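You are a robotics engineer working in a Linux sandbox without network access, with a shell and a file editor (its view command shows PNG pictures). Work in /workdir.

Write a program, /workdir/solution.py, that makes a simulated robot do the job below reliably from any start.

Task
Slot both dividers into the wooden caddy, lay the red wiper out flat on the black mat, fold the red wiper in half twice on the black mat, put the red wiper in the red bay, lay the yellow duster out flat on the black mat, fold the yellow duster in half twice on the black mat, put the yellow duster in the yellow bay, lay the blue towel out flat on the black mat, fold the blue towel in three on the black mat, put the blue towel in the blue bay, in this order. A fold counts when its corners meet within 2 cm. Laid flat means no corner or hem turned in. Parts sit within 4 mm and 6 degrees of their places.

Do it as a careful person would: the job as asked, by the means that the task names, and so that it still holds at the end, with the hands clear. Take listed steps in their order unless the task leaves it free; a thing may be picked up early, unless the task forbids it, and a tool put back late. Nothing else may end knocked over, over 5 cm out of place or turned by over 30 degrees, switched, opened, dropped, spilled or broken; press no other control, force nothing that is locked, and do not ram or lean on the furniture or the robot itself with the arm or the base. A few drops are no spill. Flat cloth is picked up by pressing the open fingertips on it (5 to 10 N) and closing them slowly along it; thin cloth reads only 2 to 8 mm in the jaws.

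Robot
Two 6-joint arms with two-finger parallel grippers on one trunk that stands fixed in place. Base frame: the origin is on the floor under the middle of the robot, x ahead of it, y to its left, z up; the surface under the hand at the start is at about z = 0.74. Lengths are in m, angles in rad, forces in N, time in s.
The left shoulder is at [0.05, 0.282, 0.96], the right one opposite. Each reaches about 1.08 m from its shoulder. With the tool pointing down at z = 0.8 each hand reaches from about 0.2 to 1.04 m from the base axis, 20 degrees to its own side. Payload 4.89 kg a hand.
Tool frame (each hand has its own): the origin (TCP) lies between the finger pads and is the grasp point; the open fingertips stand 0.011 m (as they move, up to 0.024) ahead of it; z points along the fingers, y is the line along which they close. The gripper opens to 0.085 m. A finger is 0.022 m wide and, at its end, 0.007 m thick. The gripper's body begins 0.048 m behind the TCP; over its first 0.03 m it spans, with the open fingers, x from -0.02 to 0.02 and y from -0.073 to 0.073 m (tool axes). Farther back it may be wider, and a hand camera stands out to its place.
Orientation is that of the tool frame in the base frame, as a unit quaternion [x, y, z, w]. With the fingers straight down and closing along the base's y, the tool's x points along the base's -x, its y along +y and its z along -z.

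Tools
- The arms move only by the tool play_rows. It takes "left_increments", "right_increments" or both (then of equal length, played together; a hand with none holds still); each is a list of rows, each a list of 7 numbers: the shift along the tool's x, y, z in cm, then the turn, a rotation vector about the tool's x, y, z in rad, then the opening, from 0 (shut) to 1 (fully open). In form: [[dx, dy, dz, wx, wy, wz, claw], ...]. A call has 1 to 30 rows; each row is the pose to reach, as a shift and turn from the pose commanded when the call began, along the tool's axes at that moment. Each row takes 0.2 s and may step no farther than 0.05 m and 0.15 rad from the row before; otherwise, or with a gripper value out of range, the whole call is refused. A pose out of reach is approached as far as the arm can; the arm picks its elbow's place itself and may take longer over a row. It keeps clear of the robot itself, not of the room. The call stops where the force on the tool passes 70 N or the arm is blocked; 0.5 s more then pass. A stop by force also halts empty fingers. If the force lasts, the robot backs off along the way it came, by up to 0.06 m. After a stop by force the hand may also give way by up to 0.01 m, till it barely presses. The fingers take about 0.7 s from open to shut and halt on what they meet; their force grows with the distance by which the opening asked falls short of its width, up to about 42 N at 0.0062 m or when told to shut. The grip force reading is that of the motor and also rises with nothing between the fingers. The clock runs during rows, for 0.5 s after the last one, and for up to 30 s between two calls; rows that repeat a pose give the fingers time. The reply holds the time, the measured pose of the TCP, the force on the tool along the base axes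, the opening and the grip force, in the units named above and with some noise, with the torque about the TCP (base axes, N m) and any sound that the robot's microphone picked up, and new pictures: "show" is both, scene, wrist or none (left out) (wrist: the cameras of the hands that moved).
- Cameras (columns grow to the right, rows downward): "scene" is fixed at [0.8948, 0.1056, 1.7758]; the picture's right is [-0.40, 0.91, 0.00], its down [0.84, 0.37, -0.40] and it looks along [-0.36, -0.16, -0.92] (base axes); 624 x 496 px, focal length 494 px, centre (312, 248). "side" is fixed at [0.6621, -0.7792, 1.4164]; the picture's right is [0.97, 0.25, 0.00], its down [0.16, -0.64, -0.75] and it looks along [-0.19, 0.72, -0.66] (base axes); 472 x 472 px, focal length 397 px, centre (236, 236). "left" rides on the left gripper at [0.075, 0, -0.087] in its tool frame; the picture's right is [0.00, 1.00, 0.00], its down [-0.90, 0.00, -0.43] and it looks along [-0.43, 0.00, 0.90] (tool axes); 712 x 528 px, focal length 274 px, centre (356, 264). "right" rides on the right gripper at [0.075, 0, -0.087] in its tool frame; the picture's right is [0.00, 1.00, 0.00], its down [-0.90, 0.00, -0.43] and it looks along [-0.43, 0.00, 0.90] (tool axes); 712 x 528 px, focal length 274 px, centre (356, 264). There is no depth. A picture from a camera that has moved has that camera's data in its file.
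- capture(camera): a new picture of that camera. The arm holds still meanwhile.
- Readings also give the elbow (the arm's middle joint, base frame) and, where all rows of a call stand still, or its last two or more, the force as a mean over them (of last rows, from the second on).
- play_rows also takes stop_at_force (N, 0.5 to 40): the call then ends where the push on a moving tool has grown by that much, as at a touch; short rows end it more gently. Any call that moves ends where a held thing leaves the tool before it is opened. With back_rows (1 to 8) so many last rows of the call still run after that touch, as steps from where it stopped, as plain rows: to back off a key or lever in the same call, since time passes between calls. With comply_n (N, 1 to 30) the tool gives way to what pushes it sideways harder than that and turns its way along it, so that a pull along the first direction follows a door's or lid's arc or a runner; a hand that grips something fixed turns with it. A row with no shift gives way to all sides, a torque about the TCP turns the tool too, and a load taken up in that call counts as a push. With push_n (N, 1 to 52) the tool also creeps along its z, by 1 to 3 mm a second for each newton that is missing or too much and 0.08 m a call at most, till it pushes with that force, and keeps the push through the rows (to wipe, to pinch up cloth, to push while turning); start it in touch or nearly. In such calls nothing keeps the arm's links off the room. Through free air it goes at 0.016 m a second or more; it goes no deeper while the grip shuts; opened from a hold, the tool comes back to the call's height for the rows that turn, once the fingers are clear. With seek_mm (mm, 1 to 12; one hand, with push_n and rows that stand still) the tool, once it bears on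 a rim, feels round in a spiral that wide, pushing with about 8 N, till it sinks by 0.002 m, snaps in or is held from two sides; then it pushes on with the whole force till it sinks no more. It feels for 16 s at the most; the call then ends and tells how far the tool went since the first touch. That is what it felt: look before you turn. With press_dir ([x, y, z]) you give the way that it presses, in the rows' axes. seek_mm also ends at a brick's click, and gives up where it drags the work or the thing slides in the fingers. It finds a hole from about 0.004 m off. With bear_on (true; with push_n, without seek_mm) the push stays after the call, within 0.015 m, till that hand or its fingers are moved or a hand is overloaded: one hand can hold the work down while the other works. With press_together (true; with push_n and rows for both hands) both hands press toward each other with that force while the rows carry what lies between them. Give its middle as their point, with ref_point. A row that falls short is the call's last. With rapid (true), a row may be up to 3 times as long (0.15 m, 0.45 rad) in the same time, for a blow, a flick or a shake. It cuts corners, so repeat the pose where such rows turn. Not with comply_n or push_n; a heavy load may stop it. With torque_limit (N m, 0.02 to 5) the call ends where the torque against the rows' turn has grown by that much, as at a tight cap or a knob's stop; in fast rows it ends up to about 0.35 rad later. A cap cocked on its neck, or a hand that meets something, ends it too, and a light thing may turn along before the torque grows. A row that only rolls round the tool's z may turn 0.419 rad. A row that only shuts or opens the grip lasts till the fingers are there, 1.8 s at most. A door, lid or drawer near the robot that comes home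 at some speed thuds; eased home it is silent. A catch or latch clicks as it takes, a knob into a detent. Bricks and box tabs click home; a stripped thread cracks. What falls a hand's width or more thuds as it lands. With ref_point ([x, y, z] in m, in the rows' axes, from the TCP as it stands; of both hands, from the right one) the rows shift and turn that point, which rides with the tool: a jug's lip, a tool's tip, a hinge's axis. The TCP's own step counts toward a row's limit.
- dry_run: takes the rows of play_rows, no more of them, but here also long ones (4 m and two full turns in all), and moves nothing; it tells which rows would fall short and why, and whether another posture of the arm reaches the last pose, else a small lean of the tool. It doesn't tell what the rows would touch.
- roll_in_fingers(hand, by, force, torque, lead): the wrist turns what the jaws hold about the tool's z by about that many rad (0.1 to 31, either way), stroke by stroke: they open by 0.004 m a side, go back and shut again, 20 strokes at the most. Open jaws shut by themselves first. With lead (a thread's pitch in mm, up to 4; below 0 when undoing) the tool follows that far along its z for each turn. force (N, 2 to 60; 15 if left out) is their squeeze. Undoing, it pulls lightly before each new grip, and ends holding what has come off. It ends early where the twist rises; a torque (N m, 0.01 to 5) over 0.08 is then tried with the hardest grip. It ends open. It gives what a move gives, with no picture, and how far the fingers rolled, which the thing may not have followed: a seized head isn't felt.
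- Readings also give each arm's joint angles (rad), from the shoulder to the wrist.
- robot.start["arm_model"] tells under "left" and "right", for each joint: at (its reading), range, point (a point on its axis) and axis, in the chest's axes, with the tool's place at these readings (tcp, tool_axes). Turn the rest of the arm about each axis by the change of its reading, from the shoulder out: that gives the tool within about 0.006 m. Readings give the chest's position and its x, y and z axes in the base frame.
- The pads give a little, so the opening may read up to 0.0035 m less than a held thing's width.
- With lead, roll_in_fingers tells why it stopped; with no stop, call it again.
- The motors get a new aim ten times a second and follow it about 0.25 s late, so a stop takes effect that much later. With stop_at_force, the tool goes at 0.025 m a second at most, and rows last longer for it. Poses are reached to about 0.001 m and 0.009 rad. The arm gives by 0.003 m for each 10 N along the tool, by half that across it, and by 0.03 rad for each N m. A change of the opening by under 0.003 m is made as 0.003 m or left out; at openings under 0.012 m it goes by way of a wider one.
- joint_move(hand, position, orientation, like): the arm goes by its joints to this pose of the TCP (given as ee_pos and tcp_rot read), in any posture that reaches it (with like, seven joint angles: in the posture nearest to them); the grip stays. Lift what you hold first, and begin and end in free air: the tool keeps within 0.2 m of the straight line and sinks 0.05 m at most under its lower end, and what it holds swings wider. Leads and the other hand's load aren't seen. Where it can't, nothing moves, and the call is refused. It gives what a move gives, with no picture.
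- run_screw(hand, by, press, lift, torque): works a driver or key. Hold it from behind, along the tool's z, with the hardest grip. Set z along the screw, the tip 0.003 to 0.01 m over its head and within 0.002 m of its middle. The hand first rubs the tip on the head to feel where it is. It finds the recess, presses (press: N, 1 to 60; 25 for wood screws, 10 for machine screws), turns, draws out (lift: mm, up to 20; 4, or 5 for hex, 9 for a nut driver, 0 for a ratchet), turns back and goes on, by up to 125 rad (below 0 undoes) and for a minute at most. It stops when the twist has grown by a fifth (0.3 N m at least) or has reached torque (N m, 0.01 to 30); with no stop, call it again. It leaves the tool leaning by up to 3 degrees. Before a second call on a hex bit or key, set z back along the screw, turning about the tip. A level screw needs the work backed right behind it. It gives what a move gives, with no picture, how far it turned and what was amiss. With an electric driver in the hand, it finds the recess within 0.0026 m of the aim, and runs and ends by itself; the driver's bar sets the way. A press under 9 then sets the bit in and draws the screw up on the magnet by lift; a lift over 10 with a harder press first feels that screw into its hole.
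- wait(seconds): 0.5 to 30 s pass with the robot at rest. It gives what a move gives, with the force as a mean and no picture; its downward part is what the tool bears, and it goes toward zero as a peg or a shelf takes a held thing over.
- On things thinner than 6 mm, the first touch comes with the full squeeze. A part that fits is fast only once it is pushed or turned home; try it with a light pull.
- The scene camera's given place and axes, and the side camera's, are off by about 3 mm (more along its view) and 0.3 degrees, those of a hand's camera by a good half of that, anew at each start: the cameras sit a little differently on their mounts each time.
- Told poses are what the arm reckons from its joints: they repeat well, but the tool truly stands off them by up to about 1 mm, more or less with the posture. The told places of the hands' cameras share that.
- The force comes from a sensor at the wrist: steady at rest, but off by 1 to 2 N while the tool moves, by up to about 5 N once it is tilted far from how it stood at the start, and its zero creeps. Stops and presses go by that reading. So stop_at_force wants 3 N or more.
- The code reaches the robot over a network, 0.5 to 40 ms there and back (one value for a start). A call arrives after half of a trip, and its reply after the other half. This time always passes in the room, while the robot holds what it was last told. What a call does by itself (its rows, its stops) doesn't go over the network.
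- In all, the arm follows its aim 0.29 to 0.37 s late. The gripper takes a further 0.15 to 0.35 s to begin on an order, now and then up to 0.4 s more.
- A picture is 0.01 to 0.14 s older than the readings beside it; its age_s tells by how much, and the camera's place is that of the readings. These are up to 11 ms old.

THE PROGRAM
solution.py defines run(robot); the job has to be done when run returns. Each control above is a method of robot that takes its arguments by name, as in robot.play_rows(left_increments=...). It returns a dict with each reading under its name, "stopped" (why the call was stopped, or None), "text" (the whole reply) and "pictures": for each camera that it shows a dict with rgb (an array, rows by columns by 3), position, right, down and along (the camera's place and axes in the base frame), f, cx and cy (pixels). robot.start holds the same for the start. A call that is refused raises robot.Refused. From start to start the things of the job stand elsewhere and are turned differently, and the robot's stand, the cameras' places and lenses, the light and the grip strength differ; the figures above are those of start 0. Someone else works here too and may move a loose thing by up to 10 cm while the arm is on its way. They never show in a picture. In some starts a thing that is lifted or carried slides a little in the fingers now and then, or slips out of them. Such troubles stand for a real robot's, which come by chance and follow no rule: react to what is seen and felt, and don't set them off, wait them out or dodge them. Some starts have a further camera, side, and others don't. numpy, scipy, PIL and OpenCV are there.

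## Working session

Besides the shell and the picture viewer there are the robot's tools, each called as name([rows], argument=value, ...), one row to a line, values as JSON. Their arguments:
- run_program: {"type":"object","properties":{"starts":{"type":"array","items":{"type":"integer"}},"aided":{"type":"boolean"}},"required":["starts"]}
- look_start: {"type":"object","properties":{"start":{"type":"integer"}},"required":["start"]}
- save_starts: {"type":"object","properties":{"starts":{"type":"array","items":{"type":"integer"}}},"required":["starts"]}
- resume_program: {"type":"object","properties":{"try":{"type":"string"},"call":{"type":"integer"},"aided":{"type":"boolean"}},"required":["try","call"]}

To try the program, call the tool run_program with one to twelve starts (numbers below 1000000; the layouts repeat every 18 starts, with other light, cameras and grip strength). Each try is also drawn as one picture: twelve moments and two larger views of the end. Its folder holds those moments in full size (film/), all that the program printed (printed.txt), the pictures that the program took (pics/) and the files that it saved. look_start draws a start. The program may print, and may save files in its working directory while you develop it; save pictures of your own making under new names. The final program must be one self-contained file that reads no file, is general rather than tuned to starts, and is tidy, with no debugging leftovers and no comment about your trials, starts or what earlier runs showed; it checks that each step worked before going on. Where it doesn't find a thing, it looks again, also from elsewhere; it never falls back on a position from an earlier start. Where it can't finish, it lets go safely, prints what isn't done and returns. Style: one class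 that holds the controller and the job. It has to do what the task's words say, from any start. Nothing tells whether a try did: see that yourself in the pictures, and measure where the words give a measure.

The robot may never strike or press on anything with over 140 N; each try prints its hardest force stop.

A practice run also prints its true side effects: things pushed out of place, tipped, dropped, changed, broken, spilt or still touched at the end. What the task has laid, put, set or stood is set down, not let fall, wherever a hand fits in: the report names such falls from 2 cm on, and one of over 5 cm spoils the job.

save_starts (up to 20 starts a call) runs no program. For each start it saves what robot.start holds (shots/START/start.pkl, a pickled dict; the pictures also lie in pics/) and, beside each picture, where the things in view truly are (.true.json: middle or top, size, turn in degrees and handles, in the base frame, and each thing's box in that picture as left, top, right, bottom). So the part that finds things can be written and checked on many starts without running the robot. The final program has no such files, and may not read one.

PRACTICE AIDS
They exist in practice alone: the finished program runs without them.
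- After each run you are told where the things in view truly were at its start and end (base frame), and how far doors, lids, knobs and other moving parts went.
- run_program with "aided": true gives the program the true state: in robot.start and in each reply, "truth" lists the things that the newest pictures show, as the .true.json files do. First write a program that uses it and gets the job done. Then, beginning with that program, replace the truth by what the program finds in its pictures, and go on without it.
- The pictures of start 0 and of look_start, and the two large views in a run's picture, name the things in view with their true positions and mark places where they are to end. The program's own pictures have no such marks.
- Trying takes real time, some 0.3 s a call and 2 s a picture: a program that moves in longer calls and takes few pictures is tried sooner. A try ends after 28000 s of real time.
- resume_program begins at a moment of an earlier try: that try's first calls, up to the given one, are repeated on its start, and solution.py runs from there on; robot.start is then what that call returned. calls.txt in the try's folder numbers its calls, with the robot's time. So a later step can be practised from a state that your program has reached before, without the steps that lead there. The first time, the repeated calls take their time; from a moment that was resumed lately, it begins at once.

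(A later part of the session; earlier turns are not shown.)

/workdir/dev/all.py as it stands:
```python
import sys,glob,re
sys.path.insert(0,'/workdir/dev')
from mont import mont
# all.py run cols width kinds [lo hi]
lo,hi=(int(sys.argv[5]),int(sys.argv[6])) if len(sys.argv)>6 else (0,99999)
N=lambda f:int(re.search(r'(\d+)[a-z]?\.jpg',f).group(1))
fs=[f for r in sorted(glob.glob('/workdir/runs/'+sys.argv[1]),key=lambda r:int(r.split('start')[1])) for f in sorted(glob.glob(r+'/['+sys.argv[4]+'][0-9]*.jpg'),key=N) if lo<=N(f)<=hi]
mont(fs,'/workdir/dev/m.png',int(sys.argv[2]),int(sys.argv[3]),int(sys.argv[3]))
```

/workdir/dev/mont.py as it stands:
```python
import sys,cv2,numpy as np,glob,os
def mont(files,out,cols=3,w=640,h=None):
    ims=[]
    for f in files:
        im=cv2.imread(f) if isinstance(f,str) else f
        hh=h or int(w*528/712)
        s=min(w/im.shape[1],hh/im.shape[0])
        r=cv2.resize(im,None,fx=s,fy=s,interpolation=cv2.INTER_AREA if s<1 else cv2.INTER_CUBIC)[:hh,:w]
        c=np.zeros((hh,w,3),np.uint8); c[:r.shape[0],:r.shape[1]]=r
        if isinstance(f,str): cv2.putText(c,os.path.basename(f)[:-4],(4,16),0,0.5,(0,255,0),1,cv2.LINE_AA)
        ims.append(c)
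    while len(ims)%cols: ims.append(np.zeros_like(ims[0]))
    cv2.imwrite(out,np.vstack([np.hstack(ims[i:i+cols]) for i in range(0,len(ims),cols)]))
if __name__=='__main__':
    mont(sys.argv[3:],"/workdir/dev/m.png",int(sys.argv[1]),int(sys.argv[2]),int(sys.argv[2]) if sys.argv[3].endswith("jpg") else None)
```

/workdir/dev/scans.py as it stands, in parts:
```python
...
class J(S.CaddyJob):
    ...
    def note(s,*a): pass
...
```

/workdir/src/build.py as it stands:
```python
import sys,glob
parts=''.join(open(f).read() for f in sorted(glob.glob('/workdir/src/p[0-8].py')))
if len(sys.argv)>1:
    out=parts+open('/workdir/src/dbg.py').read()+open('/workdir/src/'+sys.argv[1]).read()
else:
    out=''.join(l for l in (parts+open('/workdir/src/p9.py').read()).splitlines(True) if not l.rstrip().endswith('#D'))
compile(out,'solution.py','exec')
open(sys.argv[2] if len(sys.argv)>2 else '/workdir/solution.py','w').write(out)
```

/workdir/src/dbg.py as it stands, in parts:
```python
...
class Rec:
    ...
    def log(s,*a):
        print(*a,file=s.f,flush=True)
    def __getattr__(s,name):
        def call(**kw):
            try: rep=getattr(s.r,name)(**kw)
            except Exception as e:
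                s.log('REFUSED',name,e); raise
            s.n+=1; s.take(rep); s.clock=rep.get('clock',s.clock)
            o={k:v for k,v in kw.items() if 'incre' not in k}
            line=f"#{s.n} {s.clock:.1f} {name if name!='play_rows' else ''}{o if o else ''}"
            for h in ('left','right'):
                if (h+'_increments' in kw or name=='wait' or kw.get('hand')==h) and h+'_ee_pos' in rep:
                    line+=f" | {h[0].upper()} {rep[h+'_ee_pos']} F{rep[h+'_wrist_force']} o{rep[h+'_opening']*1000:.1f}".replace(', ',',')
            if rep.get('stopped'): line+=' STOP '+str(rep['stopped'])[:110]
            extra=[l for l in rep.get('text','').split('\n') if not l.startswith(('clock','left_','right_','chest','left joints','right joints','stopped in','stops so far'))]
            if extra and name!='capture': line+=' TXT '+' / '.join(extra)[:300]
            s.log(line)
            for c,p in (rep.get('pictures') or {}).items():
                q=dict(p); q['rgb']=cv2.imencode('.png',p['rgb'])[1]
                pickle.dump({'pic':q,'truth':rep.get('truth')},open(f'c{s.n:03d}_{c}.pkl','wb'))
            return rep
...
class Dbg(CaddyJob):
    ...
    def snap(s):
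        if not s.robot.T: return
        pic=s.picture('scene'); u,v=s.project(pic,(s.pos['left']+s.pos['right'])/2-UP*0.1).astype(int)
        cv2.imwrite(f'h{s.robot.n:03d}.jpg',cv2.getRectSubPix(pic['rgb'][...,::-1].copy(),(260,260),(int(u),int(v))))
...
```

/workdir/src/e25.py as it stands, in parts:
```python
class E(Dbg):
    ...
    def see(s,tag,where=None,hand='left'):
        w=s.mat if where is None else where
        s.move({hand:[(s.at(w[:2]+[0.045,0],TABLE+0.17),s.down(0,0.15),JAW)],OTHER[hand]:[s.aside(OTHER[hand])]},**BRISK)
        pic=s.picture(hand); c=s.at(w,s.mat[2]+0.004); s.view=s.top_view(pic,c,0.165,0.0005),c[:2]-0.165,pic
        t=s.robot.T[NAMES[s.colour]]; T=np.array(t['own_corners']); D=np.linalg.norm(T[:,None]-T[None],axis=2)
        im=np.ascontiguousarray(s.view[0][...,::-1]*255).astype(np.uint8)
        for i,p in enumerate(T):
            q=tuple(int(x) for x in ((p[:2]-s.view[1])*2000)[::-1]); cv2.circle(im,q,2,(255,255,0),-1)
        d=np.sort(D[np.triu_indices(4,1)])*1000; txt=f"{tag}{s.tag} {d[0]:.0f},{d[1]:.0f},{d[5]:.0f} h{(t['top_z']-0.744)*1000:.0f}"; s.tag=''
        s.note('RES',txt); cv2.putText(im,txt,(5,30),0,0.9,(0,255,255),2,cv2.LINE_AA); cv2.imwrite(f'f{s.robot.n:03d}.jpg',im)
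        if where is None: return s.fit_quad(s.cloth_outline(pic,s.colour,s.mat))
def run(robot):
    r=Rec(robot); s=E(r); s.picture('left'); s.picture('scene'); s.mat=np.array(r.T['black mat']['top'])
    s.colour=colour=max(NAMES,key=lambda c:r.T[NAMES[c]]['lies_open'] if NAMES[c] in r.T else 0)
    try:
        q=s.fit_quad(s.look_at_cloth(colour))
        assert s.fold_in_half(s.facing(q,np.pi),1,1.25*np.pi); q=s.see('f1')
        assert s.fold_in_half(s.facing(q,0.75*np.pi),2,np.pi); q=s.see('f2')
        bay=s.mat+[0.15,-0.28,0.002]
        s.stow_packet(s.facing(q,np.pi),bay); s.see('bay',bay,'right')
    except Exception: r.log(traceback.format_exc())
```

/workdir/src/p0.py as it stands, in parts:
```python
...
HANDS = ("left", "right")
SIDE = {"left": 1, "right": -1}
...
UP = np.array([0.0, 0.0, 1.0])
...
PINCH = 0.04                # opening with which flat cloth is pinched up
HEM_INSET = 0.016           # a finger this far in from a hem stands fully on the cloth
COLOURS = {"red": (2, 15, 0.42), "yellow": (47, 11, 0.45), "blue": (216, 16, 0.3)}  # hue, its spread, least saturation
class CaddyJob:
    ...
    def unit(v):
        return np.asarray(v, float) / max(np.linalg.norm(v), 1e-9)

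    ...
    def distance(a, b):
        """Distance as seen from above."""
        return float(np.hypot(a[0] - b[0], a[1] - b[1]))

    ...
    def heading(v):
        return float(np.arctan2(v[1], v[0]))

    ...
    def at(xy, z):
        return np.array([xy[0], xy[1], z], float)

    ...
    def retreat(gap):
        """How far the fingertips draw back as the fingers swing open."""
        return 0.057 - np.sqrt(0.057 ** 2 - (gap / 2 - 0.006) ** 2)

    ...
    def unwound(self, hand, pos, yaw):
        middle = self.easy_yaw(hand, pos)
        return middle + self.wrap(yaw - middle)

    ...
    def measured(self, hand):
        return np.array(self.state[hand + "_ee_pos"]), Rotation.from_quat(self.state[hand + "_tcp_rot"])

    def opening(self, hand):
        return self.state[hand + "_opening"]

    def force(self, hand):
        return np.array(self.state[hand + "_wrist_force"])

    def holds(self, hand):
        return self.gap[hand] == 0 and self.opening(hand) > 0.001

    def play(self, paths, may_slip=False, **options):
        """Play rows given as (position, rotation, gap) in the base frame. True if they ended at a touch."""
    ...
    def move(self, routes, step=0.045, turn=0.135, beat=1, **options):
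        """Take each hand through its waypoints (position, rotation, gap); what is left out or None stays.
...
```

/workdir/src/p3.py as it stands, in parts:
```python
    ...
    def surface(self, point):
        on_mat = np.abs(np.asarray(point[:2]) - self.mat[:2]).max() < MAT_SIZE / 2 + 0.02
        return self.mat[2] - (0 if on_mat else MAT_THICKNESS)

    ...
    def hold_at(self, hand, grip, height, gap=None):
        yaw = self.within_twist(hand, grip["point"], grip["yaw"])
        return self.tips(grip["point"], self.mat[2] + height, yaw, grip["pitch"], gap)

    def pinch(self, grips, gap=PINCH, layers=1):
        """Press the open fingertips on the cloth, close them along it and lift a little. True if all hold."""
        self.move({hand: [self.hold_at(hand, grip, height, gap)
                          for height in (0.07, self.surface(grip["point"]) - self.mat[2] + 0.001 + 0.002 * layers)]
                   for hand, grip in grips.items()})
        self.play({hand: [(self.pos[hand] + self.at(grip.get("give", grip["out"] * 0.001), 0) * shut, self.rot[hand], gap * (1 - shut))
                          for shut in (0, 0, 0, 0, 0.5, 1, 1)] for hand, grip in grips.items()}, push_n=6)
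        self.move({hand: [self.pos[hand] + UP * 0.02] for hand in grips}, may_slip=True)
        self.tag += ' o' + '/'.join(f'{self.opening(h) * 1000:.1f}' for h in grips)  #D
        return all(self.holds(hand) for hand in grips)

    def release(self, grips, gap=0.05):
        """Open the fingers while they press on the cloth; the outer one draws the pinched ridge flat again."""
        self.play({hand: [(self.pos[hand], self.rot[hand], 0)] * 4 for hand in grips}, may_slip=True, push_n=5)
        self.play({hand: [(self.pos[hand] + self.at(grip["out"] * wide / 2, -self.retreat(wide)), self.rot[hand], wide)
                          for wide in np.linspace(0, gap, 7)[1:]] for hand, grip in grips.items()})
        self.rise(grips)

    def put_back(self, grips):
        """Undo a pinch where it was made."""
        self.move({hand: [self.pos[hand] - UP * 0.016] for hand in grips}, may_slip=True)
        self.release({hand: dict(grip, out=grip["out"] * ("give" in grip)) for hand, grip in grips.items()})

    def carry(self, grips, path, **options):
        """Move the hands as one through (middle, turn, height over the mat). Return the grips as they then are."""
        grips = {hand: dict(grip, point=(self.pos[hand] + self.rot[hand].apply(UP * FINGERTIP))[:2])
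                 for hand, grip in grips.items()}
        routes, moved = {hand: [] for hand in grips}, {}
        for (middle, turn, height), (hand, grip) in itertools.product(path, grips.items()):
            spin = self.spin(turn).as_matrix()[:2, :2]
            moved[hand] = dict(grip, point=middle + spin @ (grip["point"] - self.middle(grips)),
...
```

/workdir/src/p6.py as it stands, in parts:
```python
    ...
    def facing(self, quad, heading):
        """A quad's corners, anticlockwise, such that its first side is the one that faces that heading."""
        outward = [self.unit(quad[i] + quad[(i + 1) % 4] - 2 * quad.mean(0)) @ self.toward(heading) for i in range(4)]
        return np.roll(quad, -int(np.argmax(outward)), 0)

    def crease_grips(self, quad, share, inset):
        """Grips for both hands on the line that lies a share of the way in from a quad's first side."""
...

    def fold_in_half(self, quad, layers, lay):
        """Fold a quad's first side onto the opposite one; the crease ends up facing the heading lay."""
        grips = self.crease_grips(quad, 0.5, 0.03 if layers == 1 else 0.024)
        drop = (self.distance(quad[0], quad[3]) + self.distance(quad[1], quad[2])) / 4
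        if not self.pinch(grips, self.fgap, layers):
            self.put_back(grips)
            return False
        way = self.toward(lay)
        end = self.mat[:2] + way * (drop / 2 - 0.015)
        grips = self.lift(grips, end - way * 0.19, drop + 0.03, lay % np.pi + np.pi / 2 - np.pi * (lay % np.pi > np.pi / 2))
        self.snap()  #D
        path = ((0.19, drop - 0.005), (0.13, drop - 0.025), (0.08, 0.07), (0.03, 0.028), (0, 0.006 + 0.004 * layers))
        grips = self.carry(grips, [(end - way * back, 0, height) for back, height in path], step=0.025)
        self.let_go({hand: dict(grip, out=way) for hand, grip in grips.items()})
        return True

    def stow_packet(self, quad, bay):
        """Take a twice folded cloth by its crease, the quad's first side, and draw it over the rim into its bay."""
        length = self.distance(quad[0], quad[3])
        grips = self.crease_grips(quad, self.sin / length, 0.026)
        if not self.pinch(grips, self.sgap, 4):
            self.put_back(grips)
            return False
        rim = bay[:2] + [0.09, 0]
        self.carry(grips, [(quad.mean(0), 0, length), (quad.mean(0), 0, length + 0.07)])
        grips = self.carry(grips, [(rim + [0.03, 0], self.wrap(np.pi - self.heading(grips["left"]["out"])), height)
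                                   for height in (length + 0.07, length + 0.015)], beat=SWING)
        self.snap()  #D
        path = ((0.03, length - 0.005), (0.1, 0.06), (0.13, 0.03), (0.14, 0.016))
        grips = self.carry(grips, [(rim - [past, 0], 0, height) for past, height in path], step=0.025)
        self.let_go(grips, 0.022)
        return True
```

View /workdir/dev/m.png

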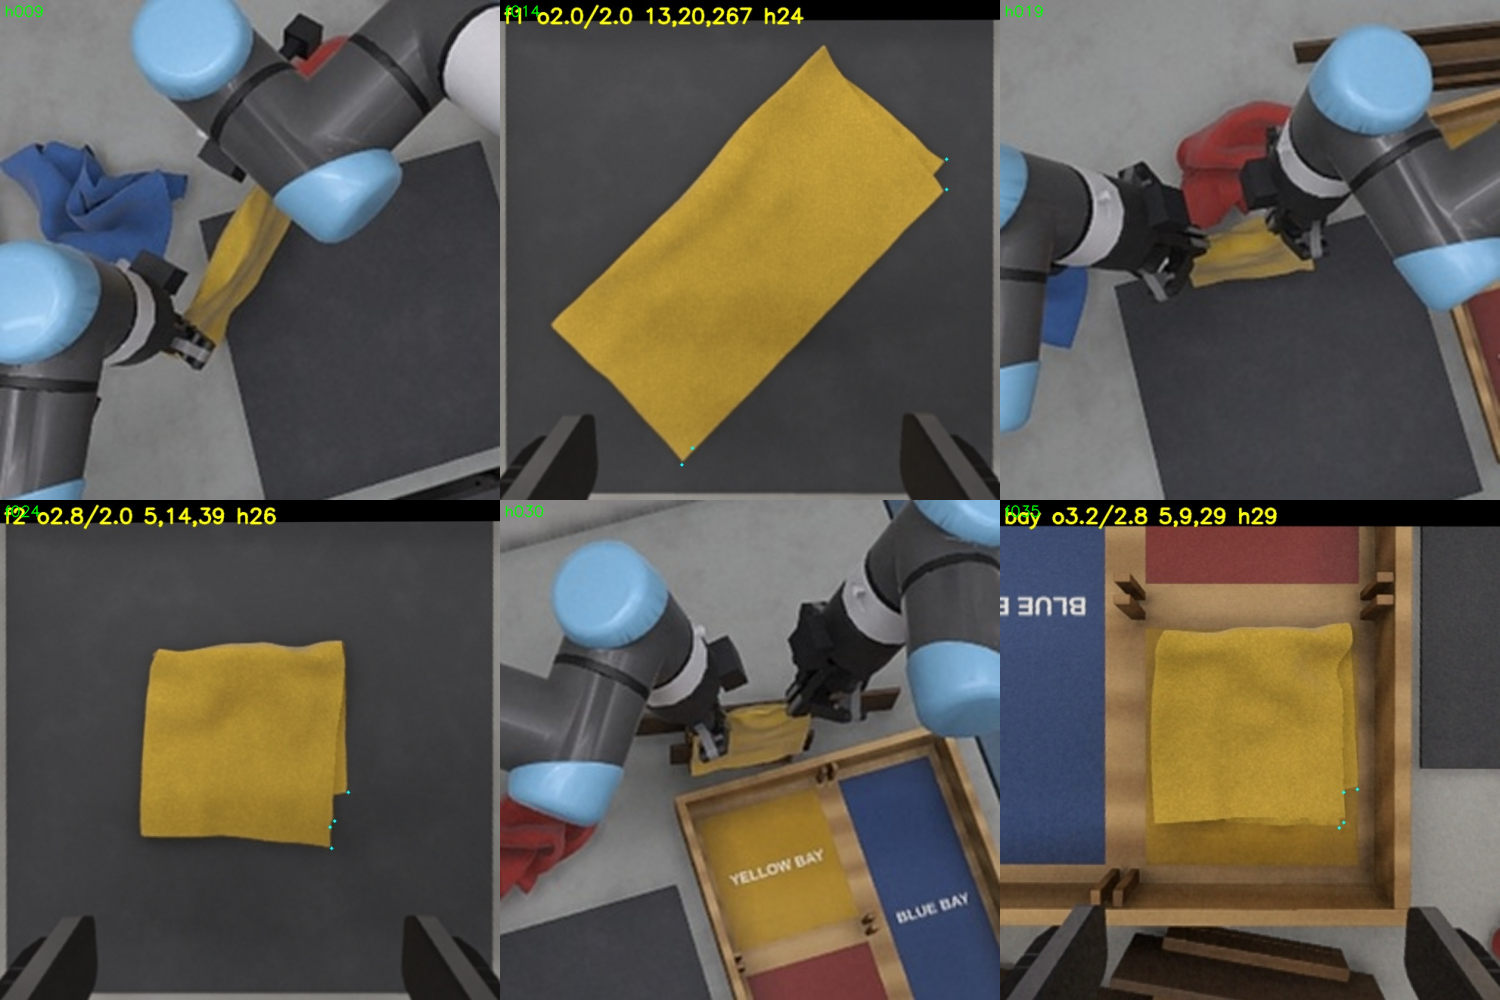

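```bash
cd /workdir && cat > dev/tc.py <<'EOF'
import sys,glob,pickle,numpy as np
for f in sorted(glob.glob('/workdir/runs/'+sys.argv[1]+'*/c*.pkl')):
    for t in pickle.load(open(f,'rb'))['truth'] or []:
        if t['name'].startswith(sys.argv[2]) and 'own_corners' in t: print(f.split('/')[-1][:10],np.round(np.array(t['own_corners'])*1000).astype(int).tolist(),t['top_z'],t['lies_open'])
EOF
python3 dev/tc.py 025 yellow; python3 dev/tc.py 026 yellow
python3 - <<'EOF'
import glob,re,numpy as np
for f in sorted(glob.glob('/workdir/runs/0[12][0-9]*/log.txt')):
    for l in open(f):
        m=re.match(r'  \* truth (\w+) ([\d.]+) ([\d.]+) (\[\[.*\]\])',l)
        if m and float(m[2])>=0.94:
            T=np.array(eval(m[4]))[:,:2]*1000; d=lambda i,j:int(round(np.linalg.norm(T[i]-T[j])))
            print(f.split('/')[-2],m[1],m[2],m[3],[d(i,(i+1)%4) for i in range(4)],d(0,2),d(1,3),d(0,2)-d(1,3))
EOF
```

```text
c001_left. [[499, -131, 745], [248, -148, 745], [221, 98, 745], [469, 116, 746]] 0.75 0.95
c002_scene [[499, -131, 745], [248, -148, 745], [221, 98, 745], [469, 116, 746]] 0.75 0.95
c004_left. [[499, -131, 745], [248, -148, 745], [221, 98, 745], [469, 116, 746]] 0.75 0.95
c009_scene [[566, -15, 789], [548, -16, 786], [362, 151, 791], [390, 165, 783]] 0.912 0.13
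c014_left. [[500, -79, 745], [492, -70, 745], [307, 103, 747], [323, 100, 745]] 0.768 0.49
c023_left. [[505, -87, 745], [496, -78, 745], [325, 101, 747], [341, 96, 746]] 0.767 0.5
c030_scene [[635, -426, 774], [641, -401, 762], [611, -201, 776], [627, -208, 771]] 0.897 0.13
c001_left. [[499, -131, 745], [248, -148, 745], [221, 98, 745], [469, 116, 746]] 0.75 0.95
c002_scene [[499, -131, 745], [248, -148, 745], [221, 98, 745], [469, 116, 746]] 0.75 0.95
c004_left. [[499, -131, 745], [248, -148, 745], [221, 98, 745], [469, 116, 746]] 0.75 0.95
c009_scene [[562, -18, 787], [544, -17, 785], [365, 157, 790], [393, 166, 784]] 0.912 0.11
c014_left. [[504, -70, 745], [493, -63, 745], [302, 105, 747], [322, 105, 746]] 0.768 0.5
c019_scene [[521, 33, 791], [516, 30, 805], [511, 28, 793], [486, 43, 810]] 0.92 0.09
c024_left. [[427, 29, 745], [409, 31, 746], [413, 28, 745], [390, 40, 745]] 0.77 0.27
c030_scene [[671, -246, 803], [664, -248, 817], [646, -253, 783], [626, -237, 803]] 0.916 0.1
c035_right [[560, -243, 747], [540, -243, 749], [564, -246, 747], [538, -234, 747]] 0.773 0.26
023_start14 blue 0.96 0.755 [255, 274, 234, 272] 376 357 19
023_start15 red 0.96 0.753 [247, 251, 249, 253] 364 343 21
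023_start15 red 0.96 0.753 [247, 251, 249, 253] 364 343 21
023_start8 blue 0.96 0.76 [254, 272, 234, 270] 376 353 23
024_start3 red 0.96 0.755 [253, 247, 248, 255] 360 349 11
024_start5 blue 0.94 0.764 [252, 275, 215, 259] 377 329 48
024_start7 yellow 0.95 0.75 [252, 247, 249, 249] 360 344 16
024_start8 blue 0.97 0.754 [251, 265, 251, 274] 370 366 4
024_start8 blue 0.96 0.758 [252, 270, 237, 259] 372 348 24
025_start7 yellow 0.95 0.75 [252, 247, 249, 249] 360 344 16
026_start7 yellow 0.95 0.75 [252, 247, 249, 249] 360 344 16
```

```bash
cd /workdir && cat dev/e13.py | head -30; python3 - <<'EOF'
import glob,re,numpy as np
for f in sorted(glob.glob('/workdir/runs/01[49]*/log.txt')):
    for l in open(f):
        m=re.search(r'(\[\[.*\]\])',l)
        if m and l.startswith('  *'):
            try:
                T=np.array(eval(m[1]))[:,:2]*1000; d=lambda i,j:int(round(np.linalg.norm(T[i]-T[j])))
                print(f.split('/')[-2],l[:m.start()][:50],[d(i,(i+1)%4) for i in range(4)],d(0,2),d(1,3),d(0,2)-d(1,3))
            except Exception as e: pass
EOF
```

```text
class W(Z):
    def see(s,tag=''):
        s.move({'left':[(s.at(s.mat[:2]+[-0.02,0.0],s.mat[2]+0.27),s.down(0),JAW)],'right':[s.park('right')]},step=0.049)
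        c=s.outline(s.picture('left'),s.colour,s.mat,s.mat[2]+0.002); s.draw(c,s.colour,tag); return c
    def TC(s): return np.array(s.robot.T[NAMES[s.colour]]['own_corners'])[:,:2]
    def spread(s,A,B,length,F,gap=0.0):
        z=s.mat[2]; P=dict(zip(HANDS,(A,B) if A[1]>B[1] else (B,A))); u=s.unit(P['left']-P['right'])
        Y={h:s.fit(h,s.heading(u)+np.pi/2) for h in HANDS}
        s.move({h:[s.tip(P[h],z+0.07,Y[h],0,gap),s.tip(P[h],z+0.005,Y[h])] for h in HANDS})
        s.play({h:[(s.pos[h]+s.at(u*SIDE[h]*length*f,0),s.rot[h],gap) for f in [0,0,0,0,0,*np.linspace(0,1,9)[1:]]] for h in HANDS},push_n=F)
        s.move({h:[s.at(s.pos[h],0.83)] for h in HANDS})
def run(robot):
    r=Rec(robot); s=W(r); s.colour='blue'; s.picture('left'); s.mat=m=np.array(r.T['black mat']['top']); z=m[2]
    T=s.TC(); mid=T.mean(0); I=lambda i,d:T[i]+s.unit(mid-T[i])*d
    s.spread(I(3,0.022),I(1,0.05),0.03,4); s.see('spread31')
    T=s.TC(); s.spread(I(2,0.022),I(0,0.05),0.03,4); s.see('spread20')
    T=s.TC(); mid=T.mean(0)
    a,b=(T[2]+T[3])/2,(T[0]+T[1])/2; u=s.unit(a-b); y=s.heading(u)
    P={'left':a-u*0.03,'right':b+u*0.03}; Y={'left':y-np.pi,'right':y}
    s.move({h:[s.tip(P[h],z+0.07,Y[h],0,0.04),s.tip(P[h],z+0.005,Y[h])] for h in HANDS})
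    s.play({h:[(s.pos[h],s.rot[h],0.04*(1-f)) for f in [0,0,0,0,.25,.5,.75,1,1]] for h in HANDS},push_n=6)
    d=np.linalg.norm(P['left']-P['right'])
    Wp=lambda path:{h:[s.tip(m[:2]+[x,SIDE[h]*d/2],z+zz,-SIDE[h]*np.pi/2) for x,zz in path] for h in HANDS}
    s.move(Wp([(0,0.16)]),step=0.025); s.picture('scene'); s.note(r.T[NAMES['blue']])
    s.move(Wp([(0.0,0.125),(0.04,0.09),(0.11,0.03),(0.135,0.008)]),step=0.02)
    s.let_go(); s.see('fold1')
014_start5   * truth {'centre': [0.384, 0.105, 0.746], 'top_z [250, 267, 235, 265] 343 377 -34
014_start5   * truth {'centre': [0.392, 0.102, 0.746], 'top_z [252, 263, 247, 270] 378 352 26
014_start5   * truth {'centre': [0.5, 0.121, 0.749], 'top_z': [35, 244, 5, 275] 279 240 39
019_start5   * truth {'centre': [0.411, 0.128, 0.746], 'top_z [253, 269, 228, 272] 357 366 -9
019_start5   * truth {'centre': [0.39, 0.098, 0.747], 'top_z' [256, 272, 242, 215] 351 343 8
```

```bash
cd /workdir && python3 - <<'EOF'
import glob,re
n=0
for f in sorted(glob.glob('/workdir/runs/024*/log.txt')):
    L=[l for l in open(f) if l.startswith('#')]
    for a,b in zip(L,L[1:]):
        if "'push_n': 6" in b:
            z0=re.findall(r'([\d.]+)\] F\[[^\]]*,(-?[\d.]+)\]',a); z1=re.findall(r'([\d.]+)\] F\[[^\]]*,(-?[\d.]+)\] o([\d.]+)',b)
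            print(f.split('/')[-2][4:],round(float(b.split()[1])-float(a.split()[1]),1),' '.join('/'.join(x) for x in z0),'->',' '.join('/'.join(x) for x in z1))
EOF
grep -n "push_n" runs/026_start7/calls.txt | tail -3 | cut -c1-600
```

```text
start0 3.3 0.7691/0.0 -> 0.7685/7.7/7.6
start1 7.9 0.7705/-0.3 -> 0.7683/7.5/2.3
start1 7.9 0.7736/0.4 -> 0.7701/7.0/2.0
start1 7.9 0.7729/0.8 0.7737/-0.4 -> 0.7703/6.7/5.9 0.7688/6.6/9.2
start10 7.6 0.7696/0.7 -> 0.7669/6.1/2.4
start10 11.6 0.7736/0.6 -> 0.7692/6.5/1.9
start10 11.6 0.773/-0.2 0.7756/-0.9 -> 0.7691/5.1/1.9 0.7717/6.1/2.4
start11 7.4 0.7694/1.1 -> 0.7659/5.5/2.5
start11 11.6 0.7737/1.1 0.7726/1.5 -> 0.77/6.3/8.1 0.7694/6.4/2.5
start11 7.9 0.7728/0.8 -> 0.7698/3.3/2.5
start2 7.9 0.7694/0.4 -> 0.7654/4.7/2.7
start2 3.5 0.7732/0.0 0.772/-0.4 -> 0.7696/6.4/9.2 0.7704/7.5/9.5
start2 7.6 0.7733/0.2 0.7734/-0.1 -> 0.7702/5.7/2.7 0.7715/5.6/8.2
start2 8.5 0.7731/0.2 0.7727/0.7 -> 0.7705/5.1/3.1 0.7705/6.2/9.5
start2 5.7 0.7713/0.4 0.7702/-0.3 -> 0.7697/7.2/8.5 0.7704/6.7/9.5
start3 4.4 0.7691/0.3 -> 0.7658/6.3/3.8
start4 7.7 0.7713/0.0 -> 0.767/7.2/1.9
start5 7.9 0.7693/0.0 -> 0.7657/6.2/2.7
start5 7.9 0.773/-0.6 0.7729/0.5 -> 0.7699/6.7/2.7 0.7694/7.5/2.3
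start5 7.9 0.7729/-0.1 0.7731/0.0 -> 0.7706/5.3/2.7 0.7701/6.0/2.7
start5 3.9 0.7719/-0.1 0.7731/0.4 -> 0.7708/5.4/4.4 0.7713/5.3/3.2
start5 7.5 0.7725/1.8 0.7721/0.7 -> 0.7734/4.7/2.7 0.773/5.7/2.3
start6 3.4 0.7689/0.3 -> 0.7657/6.4/4.0
start7 7.7 0.7688/0.5 -> 0.7644/7.3/2.0
start7 3.5 0.7726/0.2 0.7729/0.6 -> 0.7686/6.8/2.0 0.7688/29.2/2.0
start7 3.3 0.7728/0.1 0.7735/0.4 -> 0.7689/8.4/2.4 0.7688/7.9/2.0
start7 7.6 0.7733/0.2 -> 0.7689/8.9/2.0
start8 7.7 0.7684/1.1 -> 0.7661/4.6/3.3
start8 3.0 0.7728/1.3 0.7729/0.4 -> 0.77/3.3/2.9 0.7697/8.3/2.9
start8 2.9 0.7725/0.9 0.773/0.7 -> 0.7698/3.7/2.9 0.7698/10.3/2.9
start8 7.7 0.7732/0.8 -> 0.7699/6.4/2.9
start9 7.9 0.7692/0.1 -> 0.7667/5.6/4.4
start9 8.0 0.7737/0.0 0.7732/0.2 -> 0.7692/5.3/2.8 0.7697/7.6/2.4
```

```bash
cd /workdir && python3 - <<'EOF'
p='src/p3.py'; s=open(p).read()
a=s.index('    def pinch('); b=s.index('    def put_back')
s=s[:a]+'''    def press(self, hands, force=4.5):
        """Lower the fingertips, which stand just over the cloth, until they bear on it."""
        for _ in range(8):
            lacking = {hand: force - self.force(hand)[2] for hand in hands}
            if all(-3 < value < 1.5 for value in lacking.values()):
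                return
            self.move({hand: [self.pos[hand] - UP * (0.002 if value > force - 1.2 else 0.0003 * value)] * 2
                       for hand, value in lacking.items()}, may_slip=True)

    def touch(self, grips, gap, layers=1):
        self.move({hand: [self.hold_at(hand, grip, height, gap) for height in
                          (0.07, 0.02, self.surface(grip["point"]) - self.mat[2] - self.retreat(gap) + 0.0012 * layers)]
                   for hand, grip in grips.items()})
        self.press(grips)

    def pinch(self, grips, gap=PINCH, layers=1):
        """Press the open fingertips on the cloth, close them along it and lift a little. True if all hold."""
        self.touch(grips, gap, layers)
        self.play({hand: [(self.pos[hand] + self.at(grip.get("give", grip["out"] * 0.001) * shut, rise), self.rot[hand], gap * (1 - shut))
                          for shut, rise in ((0.25, 0), (0.5, 0), (0.75, 0), (1, 0), (1, 0), (1, 0), (1, 0), (1, 0.01), (1, 0.02))]
                   for hand, grip in grips.items()}, may_slip=True)
        self.tag += ' o' + '/'.join(f'{self.opening(h) * 1000:.1f}' for h in grips)  #D
        return all(self.holds(hand) for hand in grips)

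    def release(self, grips, gap=0.05):
        """Open the fingers while they press on the cloth; the outer one draws the pinched ridge flat again."""
        self.press(grips)
        self.play({hand: [(self.pos[hand] + self.at(grip["out"] * wide / 2, -self.retreat(wide)), self.rot[hand], wide)
                          for wide in np.linspace(0, gap, 7)[1:]] for hand, grip in grips.items()})
        self.rise(grips)

'''+s[b:]
open(p,'w').write(s)
p='src/p6.py'; s=open(p).read()
s=s.replace('''        self.rise(grips)

    def fold_in_half''','''        self.rise(grips)

    def stretch(self, first, second, amount):
        """Press on two points of the cloth with shut fingers and draw them apart."""
        right, left = sorted((first, second), key=lambda point: point[1] + 0.2 * point[0])
        line = self.unit(left - right)
        grips = {hand: dict(point=point, pitch=0.0, yaw=self.unwound(hand, point, self.heading(-SIDE[hand] * line)))
                 for hand, point in zip(HANDS, (left, right))}
        self.touch(grips, 0.0)
        self.move({hand: [self.pos[hand] + self.at(SIDE[hand] * line * amount / 2, 0)] for hand in HANDS}, step=0.003)
        self.move({hand: [self.pos[hand] - self.at(SIDE[hand] * line * 0.001, 0)] for hand in HANDS})
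        self.rise()

    def fold_in_half''').replace('def fold_in_half(self, quad, layers, lay)','def fold_in_half(self, quad, layers, lay, again=False)').replace('''        if not self.pinch(grips, self.fgap, layers):''','''        if again:
            drop = 0.1275
            grips = self.crease_grips(quad, self.sin / drop, 0.03 if layers == 1 else 0.024)
        if not self.pinch(grips, self.fgap, layers * (1 + again)):''').replace('self.let_go({hand: dict(grip, out=way) for hand, grip in grips.items()})','self.let_go({hand: dict(grip, out=way) for hand, grip in grips.items()}, layers * 2)').replace('self.let_go(grips, 0.022)','self.let_go(grips, 4)')
open(p,'w').write(s)
p='src/e25.py'; s=open(p).read()
s=s.replace("def run(robot):",'''    def snap(s): pass
    def let_go(s,grips,layers):
        s.play({h:[(s.pos[h]+s.at(g['out']*w/2,0),s.rot[h],w) for w in (0.008,0.016,0.024)] for h,g in grips.items()})
        P=lambda path:{h:[s.hold_at(h,dict(g,point=g['point']+g['out']*f),z,gap) for f,z,gap in path] for h,g in grips.items()}
        if s.var=='plough':
            s.move(P([(0.05,0.003+0.002*layers,None)]),step=0.01)
        if s.var=='pat':
            s.move(P([(0.014,0.04,None),(0.002,0.04,0.0),(0.002,0.035,0.0)]))
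            s.move(P([(0.003,0.022,None),(0.012,0.013,None),(0.016,0.0012*layers,None)]),step=0.008); s.press(grips)
        s.rise(grips)
def run(robot):''')
s=s[:s.index("        assert s.fold")]+'''        for _ in range(2):
            d=[s.distance(q[i],q[i+2]) for i in (0,1)]; i=int(d[1]<d[0]); u=s.unit(q[i+2]-q[i]); s.note('RES',np.array(d))
            if abs(d[0]-d[1])<0.004: break
            s.stretch(q[i]+u*0.03,q[i+2]-u*0.03,abs(d[0]-d[1])/2+0.002); q=s.see('diag')
        s.var='pat'; assert s.fold_in_half(s.facing(q,np.pi),1,1.25*np.pi); q=s.see('f1'+s.var)
        s.var='pat'; assert s.fold_in_half(s.facing(q,0.75*np.pi),2,np.pi); q=s.see('f2'+s.var)
        for s.var in ('plough','pat','none'):
            assert s.fold_in_half(s.facing(q,np.pi),2,np.pi,True); q=s.see('re'+s.var)
    except Exception: r.log(traceback.format_exc())
'''
s=s.replace("s.note('RES',txt)","s.note('RES',txt,np.round((T-T[0])*1000).astype(int)[1:,:2].tolist(),int(1000*(D[0,2]-D[1,3])))")
open(p,'w').write(s)
EOF
python3 src/build.py e25.py
```

```text
(no output)
```

resume_program(try="024_start7", call=34, aided=true)

```text
start 7: the program ran to its end; ended at 90 s after 20 calls; force stops 1, the hardest at 70 N; side effects: wp duster is still touched; picture: runs/027_start7/film.png
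truly, at the start (base frame, m): long divider middle [0.693, -0.311, 0.772], turned -100.0 degrees; short divider middle [0.654, -0.304, 0.772], turned -100.0 degrees; red wiper middle [0.625, -0.038, 0.756], its own corners [[0.586, 0.06, 0.76], [0.564, -0.022, 0.741], [0.666, -0.074, 0.741], [0.629, 0.037, 0.743]], 24% lying open; black mat top [0.362, -0.025, 0.744], turned -90.0 degrees; red bay top [0.322, -0.305, 0.746], turned -90.0 degrees; yellow duster middle [0.802, -0.02, 0.753], its own corners [[0.811, 0.097, 0.741], [0.782, 0.007, 0.74], [0.746, -0.125, 0.741], [0.829, 0.009, 0.778]], 23% lying open; yellow bay top [0.512, -0.305, 0.746], turned -90.0 degrees; blue towel middle [0.586, 0.245, 0.757], its own corners [[0.622, 0.317, 0.741], [0.583, 0.241, 0.741], [0.557, 0.151, 0.741], [0.473, 0.203, 0.741]], 27% lying open; blue bay top [0.417, -0.46, 0.746], turned -90.0 degrees; divider rest middle [0.673, -0.307, 0.752], turned -100.0 degrees; wooden caddy middle [0.417, -0.375, 0.762], turned -90.0 degrees
truly, at the end (base frame, m): long divider middle [0.693, -0.311, 0.772], turned -100.0 degrees; short divider middle [0.654, -0.304, 0.772], turned -100.0 degrees; red wiper middle [0.624, -0.037, 0.755], its own corners [[0.564, 0.052, 0.741], [0.564, -0.022, 0.741], [0.666, -0.074, 0.741], [0.629, 0.037, 0.742]], 26% lying open; black mat top [0.362, -0.025, 0.744], turned -90.0 degrees; red bay top [0.322, -0.305, 0.746], turned -90.0 degrees; yellow duster middle [0.357, -0.015, 0.745], its own corners [[0.499, -0.132, 0.745], [0.246, -0.152, 0.745], [0.22, 0.098, 0.745], [0.472, 0.119, 0.747]], 98% lying open; yellow bay top [0.512, -0.305, 0.746], turned -90.0 degrees; blue towel middle [0.586, 0.245, 0.757], its own corners [[0.622,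 0.317, 0.741], [0.583, 0.241, 0.741], [0.557, 0.151, 0.741], [0.473, 0.203, 0.741]], 27% lying open; blue bay top [0.417, -0.46, 0.746], turned -90.0 degrees; wooden caddy middle [0.417, -0.375, 0.762], turned -90.0 degrees; red scrap tray middle [0.577, 0.415, 0.756], turned -90.0 degrees; divider rest middle [0.673, -0.307, 0.752], turned -100.0 degrees
```

```bash
cd /workdir && cut -c1-150 runs/027_start7/log.txt | grep -v capture | sed 's/\[0\.[0-9]*,-\?0\.[0-9]*,/[/g' | head -52; grep RES runs/027_start7/log.txt | tail -4; python3 dev/all.py '027*' 4 450 hf
```

```text
#3 63.3  | L [1.07] F[-0.4] o85.2 | R [1.0135] F[-0.4,0.1,-0.3] o85.2
  * truth yellow 0.95 0.75 [[0.499, -0.131, 0.745], [0.248, -0.148, 0.745], [0.221, 0.098, 0.745], [0.469, 0.116, 0.746]]
  * SEE yellow  A621 95%
  * RES [0.3634, 0.3417]
#5 68.2  | L [0.7687] F[-0.3,-0.5,0.7] o0.0 | R [0.7699] F[-0.1,0.5,0.1] o0.0
#6 69.4  | L [0.7686] F[2.1] o0.0 | R [0.7685] F[-5.4,-3.0,33.5] o0.0
#7 70.5  | L [0.7685] F[4.3] o0.0 | R [0.7758] F[-0.1,0.3,-0.7] o0.0
#8 71.6  | L [0.7684] F[-2.3,0.6,13.2] o0.0 | R [0.7738] F[0.0] o0.0
#9 72.8  | L [0.7687] F[0.3] o0.0 | R [0.7718] F[-0.2,0.2,0.2] o0.0
#10 73.9  | L [0.7685] F[-0.3,-0.2,3.6] o0.0 | R [0.7699] F[-0.5,0.1,-0.1] o0.0
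#11 75.1  | L [0.7685] F[-0.8,0.3,6.4] o0.0 | R [0.7687] F[-1.2,-1.0,7.2] o0.0
#12 76.4  | L [0.7685] F[-1.1,-1.3,5.4] o0.0 | R [0.7687] F[0.4,1.0,3.2] o0.0
#13 77.4  | L [0.7685] F[-1.0,-1.6,5.3] o0.0 | R [0.7687] F[3.3] o0.0
#14 78.5  | L [0.8396] F[-0.2,-0.6,-0.5] o0.0 | R [0.8404] F[-0.6,-0.1,-0.7] o0.0
#15 81.0 {'rapid': True} | L [0.9097] F[-0.9] o84.8 | R [1.0138] F[-0.1] o85.2
  * RES diag 251,252,362 h6 [[-253, -20], [-279, 230], [-27, 251]] 8
  * RES [0.3604, 0.3485]
#17 86.2  | L [0.7689] F[0.9] o0.0 | R [0.7698] F[0.2,1.0,0.3] o0.0
#18 87.3  | L [0.7688] F[2.5] o0.0 | R [0.7687] F[-0.4] o0.0
#19 88.5  | L [0.7688] F[2.5] o0.0 | R [0.7692] F[2.0,1.7,2.5] o0.0
#20 89.6  | L [0.7689] F[0.8] o0.0 | R [0.769] F[1.0,1.3,1.2] o0.0 STOP stopped in row 2 (right hand): the force
Traceback (most recent call last):
  File "solution.py", line 906, in run
    s.stretch(q[i]+u*0.03,q[i+2]-u*0.03,abs(d[0]-d[1])/2+0.002); q=s.see('diag')
    ~~~~~~~~~^^^^^^^^^^^^^^^^^^^^^^^^^^^^^^^^^^^^^^^^^^^^^^^^^^
  File "solution.py", line 750, in stretch
    self.touch(grips, 0.0)
    ~~~~~~~~~~^^^^^^^^^^^^
  File "solution.py", line 405, in touch
    self.press(grips)
    ~~~~~~~~~~^^^^^^^
  File "solution.py", line 398, in press
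    self.move({hand: [self.pos[hand] - UP * (0.002 if value > force - 1.2 else 0.0003 * value)] * 2
    ~~~~~~~~~^^^^^^^^^^^^^^^^^^^^^^^^^^^^^^^^^^^^^^^^^^^^^^^^^^^^^^^^^^^^^^^^^^^^^^^^^^^^^^^^^^^^^^
  File "solution.py", line 196, in move
    return self.play(paths, **options)
           ~~~~~~~~~^^^^^^^^^^^^^^^^^^
  File "solution.py", line 170, in play
    raise RuntimeError(stopped or "a pose is out of reach")
RuntimeError: stopped in row 2 (right hand): the force on the tool passed its limit at 70 N (the readings are from after the stop); the commanded pose

  * RES [0.3634, 0.3417]
  * RES diag 251,252,362 h6 [[-253, -20], [-279, 230], [-27, 251]] 8
  * RES [0.3604, 0.3485]
```

View /workdir/dev/m.png

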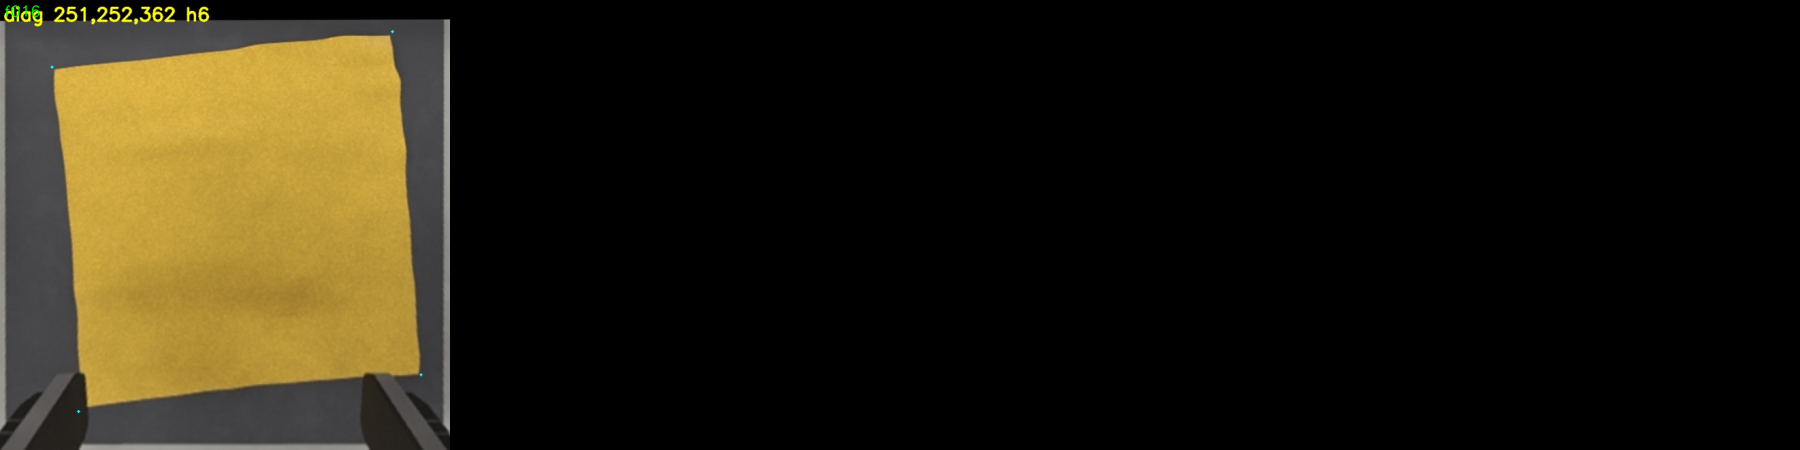

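```bash
cd /workdir && python3 - <<'EOF'
p='src/p3.py'; s=open(p).read()
a=s.index('    def press('); b=s.index('    def pinch')
s=s[:a]+'''    def press(self, hands):
        """Lower the fingertips, which are at the cloth, until the arms give by as much as 5 N make them."""
        for _ in range(4):
            lacking = {hand: GIVE - self.measured(hand)[0][2] + self.pos[hand][2] for hand in hands}
            if max(lacking.values()) < 0.0005:
                return
            self.move({hand: [self.pos[hand] - UP * value] * 2 for hand, value in lacking.items()}, may_slip=True)

    def touch(self, grips, gap):
        """Set the open fingertips down on the cloth."""
        self.move({hand: [self.hold_at(hand, grip, height, gap) for height in
                          [0.07, *(self.surface(grip["point"]) - self.mat[2] - self.retreat(gap) + np.array([0.02, 0.007, 0.002, -0.0008, -0.0008]))]]
                   for hand, grip in grips.items()})
        self.press(grips)

'''+s[b:]
s=s.replace('self.touch(grips, gap, layers)','self.touch(grips, gap)')
open(p,'w').write(s)
p='src/p0.py'; s=open(p).read().replace('HEM_INSET =','GIVE = 0.0018               # an arm gives by this much when it presses on cloth as it should\nHEM_INSET ='); open(p,'w').write(s)
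p='src/p6.py'; s=open(p).read().replace('self.touch(grips, 0.0)','self.touch(grips, 0.014)'); open(p,'w').write(s)
p='src/e25.py'; s=open(p).read().replace("(0.002,0.04,0.0),(0.002,0.035,0.0)","(0.002,0.04,0.004),(0.002,0.035,0.004)").replace("; s.press(grips)","").replace("0.0012*layers","0.001*layers+0.001"); open(p,'w').write(s)
p='src/dbg.py'; s=open(p).read().replace("            if rep.get('stopped'): line","            if s.n==5: s.log('  *',[k for k in rep],rep['text'][:1500].replace('\\n','/'))\n            if rep.get('stopped'): line"); open(p,'w').write(s)
EOF
python3 src/build.py e25.py
```

```text
(no output)
```

resume_program(try="024_start7", call=34, aided=true)

```text
start 7: the program ran to its end; ended at 232 s after 63 calls; force stops 0; side effects: none; picture: runs/028_start7/film.png
truly, at the start (base frame, m): long divider middle [0.693, -0.311, 0.772], turned -100.0 degrees; short divider middle [0.654, -0.304, 0.772], turned -100.0 degrees; red wiper middle [0.625, -0.038, 0.756], its own corners [[0.586, 0.06, 0.76], [0.564, -0.022, 0.741], [0.666, -0.074, 0.741], [0.629, 0.037, 0.743]], 24% lying open; black mat top [0.362, -0.025, 0.744], turned -90.0 degrees; red bay top [0.322, -0.305, 0.746], turned -90.0 degrees; yellow duster middle [0.802, -0.02, 0.753], its own corners [[0.811, 0.097, 0.741], [0.782, 0.007, 0.74], [0.746, -0.125, 0.741], [0.829, 0.009, 0.778]], 23% lying open; yellow bay top [0.512, -0.305, 0.746], turned -90.0 degrees; blue towel middle [0.586, 0.245, 0.757], its own corners [[0.622, 0.317, 0.741], [0.583, 0.241, 0.741], [0.557, 0.151, 0.741], [0.473, 0.203, 0.741]], 27% lying open; blue bay top [0.417, -0.46, 0.746], turned -90.0 degrees; divider rest middle [0.673, -0.307, 0.752], turned -100.0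 degrees; wooden caddy middle [0.417, -0.375, 0.762], turned -90.0 degrees
truly, at the end (base frame, m): long divider middle [0.693, -0.311, 0.772], turned -100.0 degrees; short divider middle [0.654, -0.304, 0.772], turned -100.0 degrees; red wiper middle [0.624, -0.037, 0.755], its own corners [[0.564, 0.052, 0.741], [0.564, -0.022, 0.741], [0.666, -0.074, 0.741], [0.629, 0.037, 0.742]], 26% lying open; black mat top [0.362, -0.025, 0.744], turned -90.0 degrees; red bay top [0.322, -0.305, 0.746], turned -90.0 degrees; yellow duster middle [0.36, -0.019, 0.747], its own corners [[0.4, 0.042, 0.748], [0.424, 0.022, 0.751], [0.424, 0.052, 0.746], [0.419, 0.052, 0.745]], 29% lying open; yellow bay top [0.512, -0.305, 0.746], turned -90.0 degrees; blue towel middle [0.586, 0.245, 0.757], its own corners [[0.622, 0.317, 0.741], [0.583, 0.241, 0.741], [0.557, 0.151, 0.741], [0.473, 0.203, 0.741]], 27% lying open; blue bay top [0.417, -0.46, 0.746], turned -90.0 degrees; wooden caddy middle [0.417, -0.375, 0.762], turned -90.0 degrees; divider rest middle [0.673, -0.307, 0.752], turned -100.0 degrees; short stitching lock middle [0.572, -0.69, 0.748], turned -96.0 degrees
```

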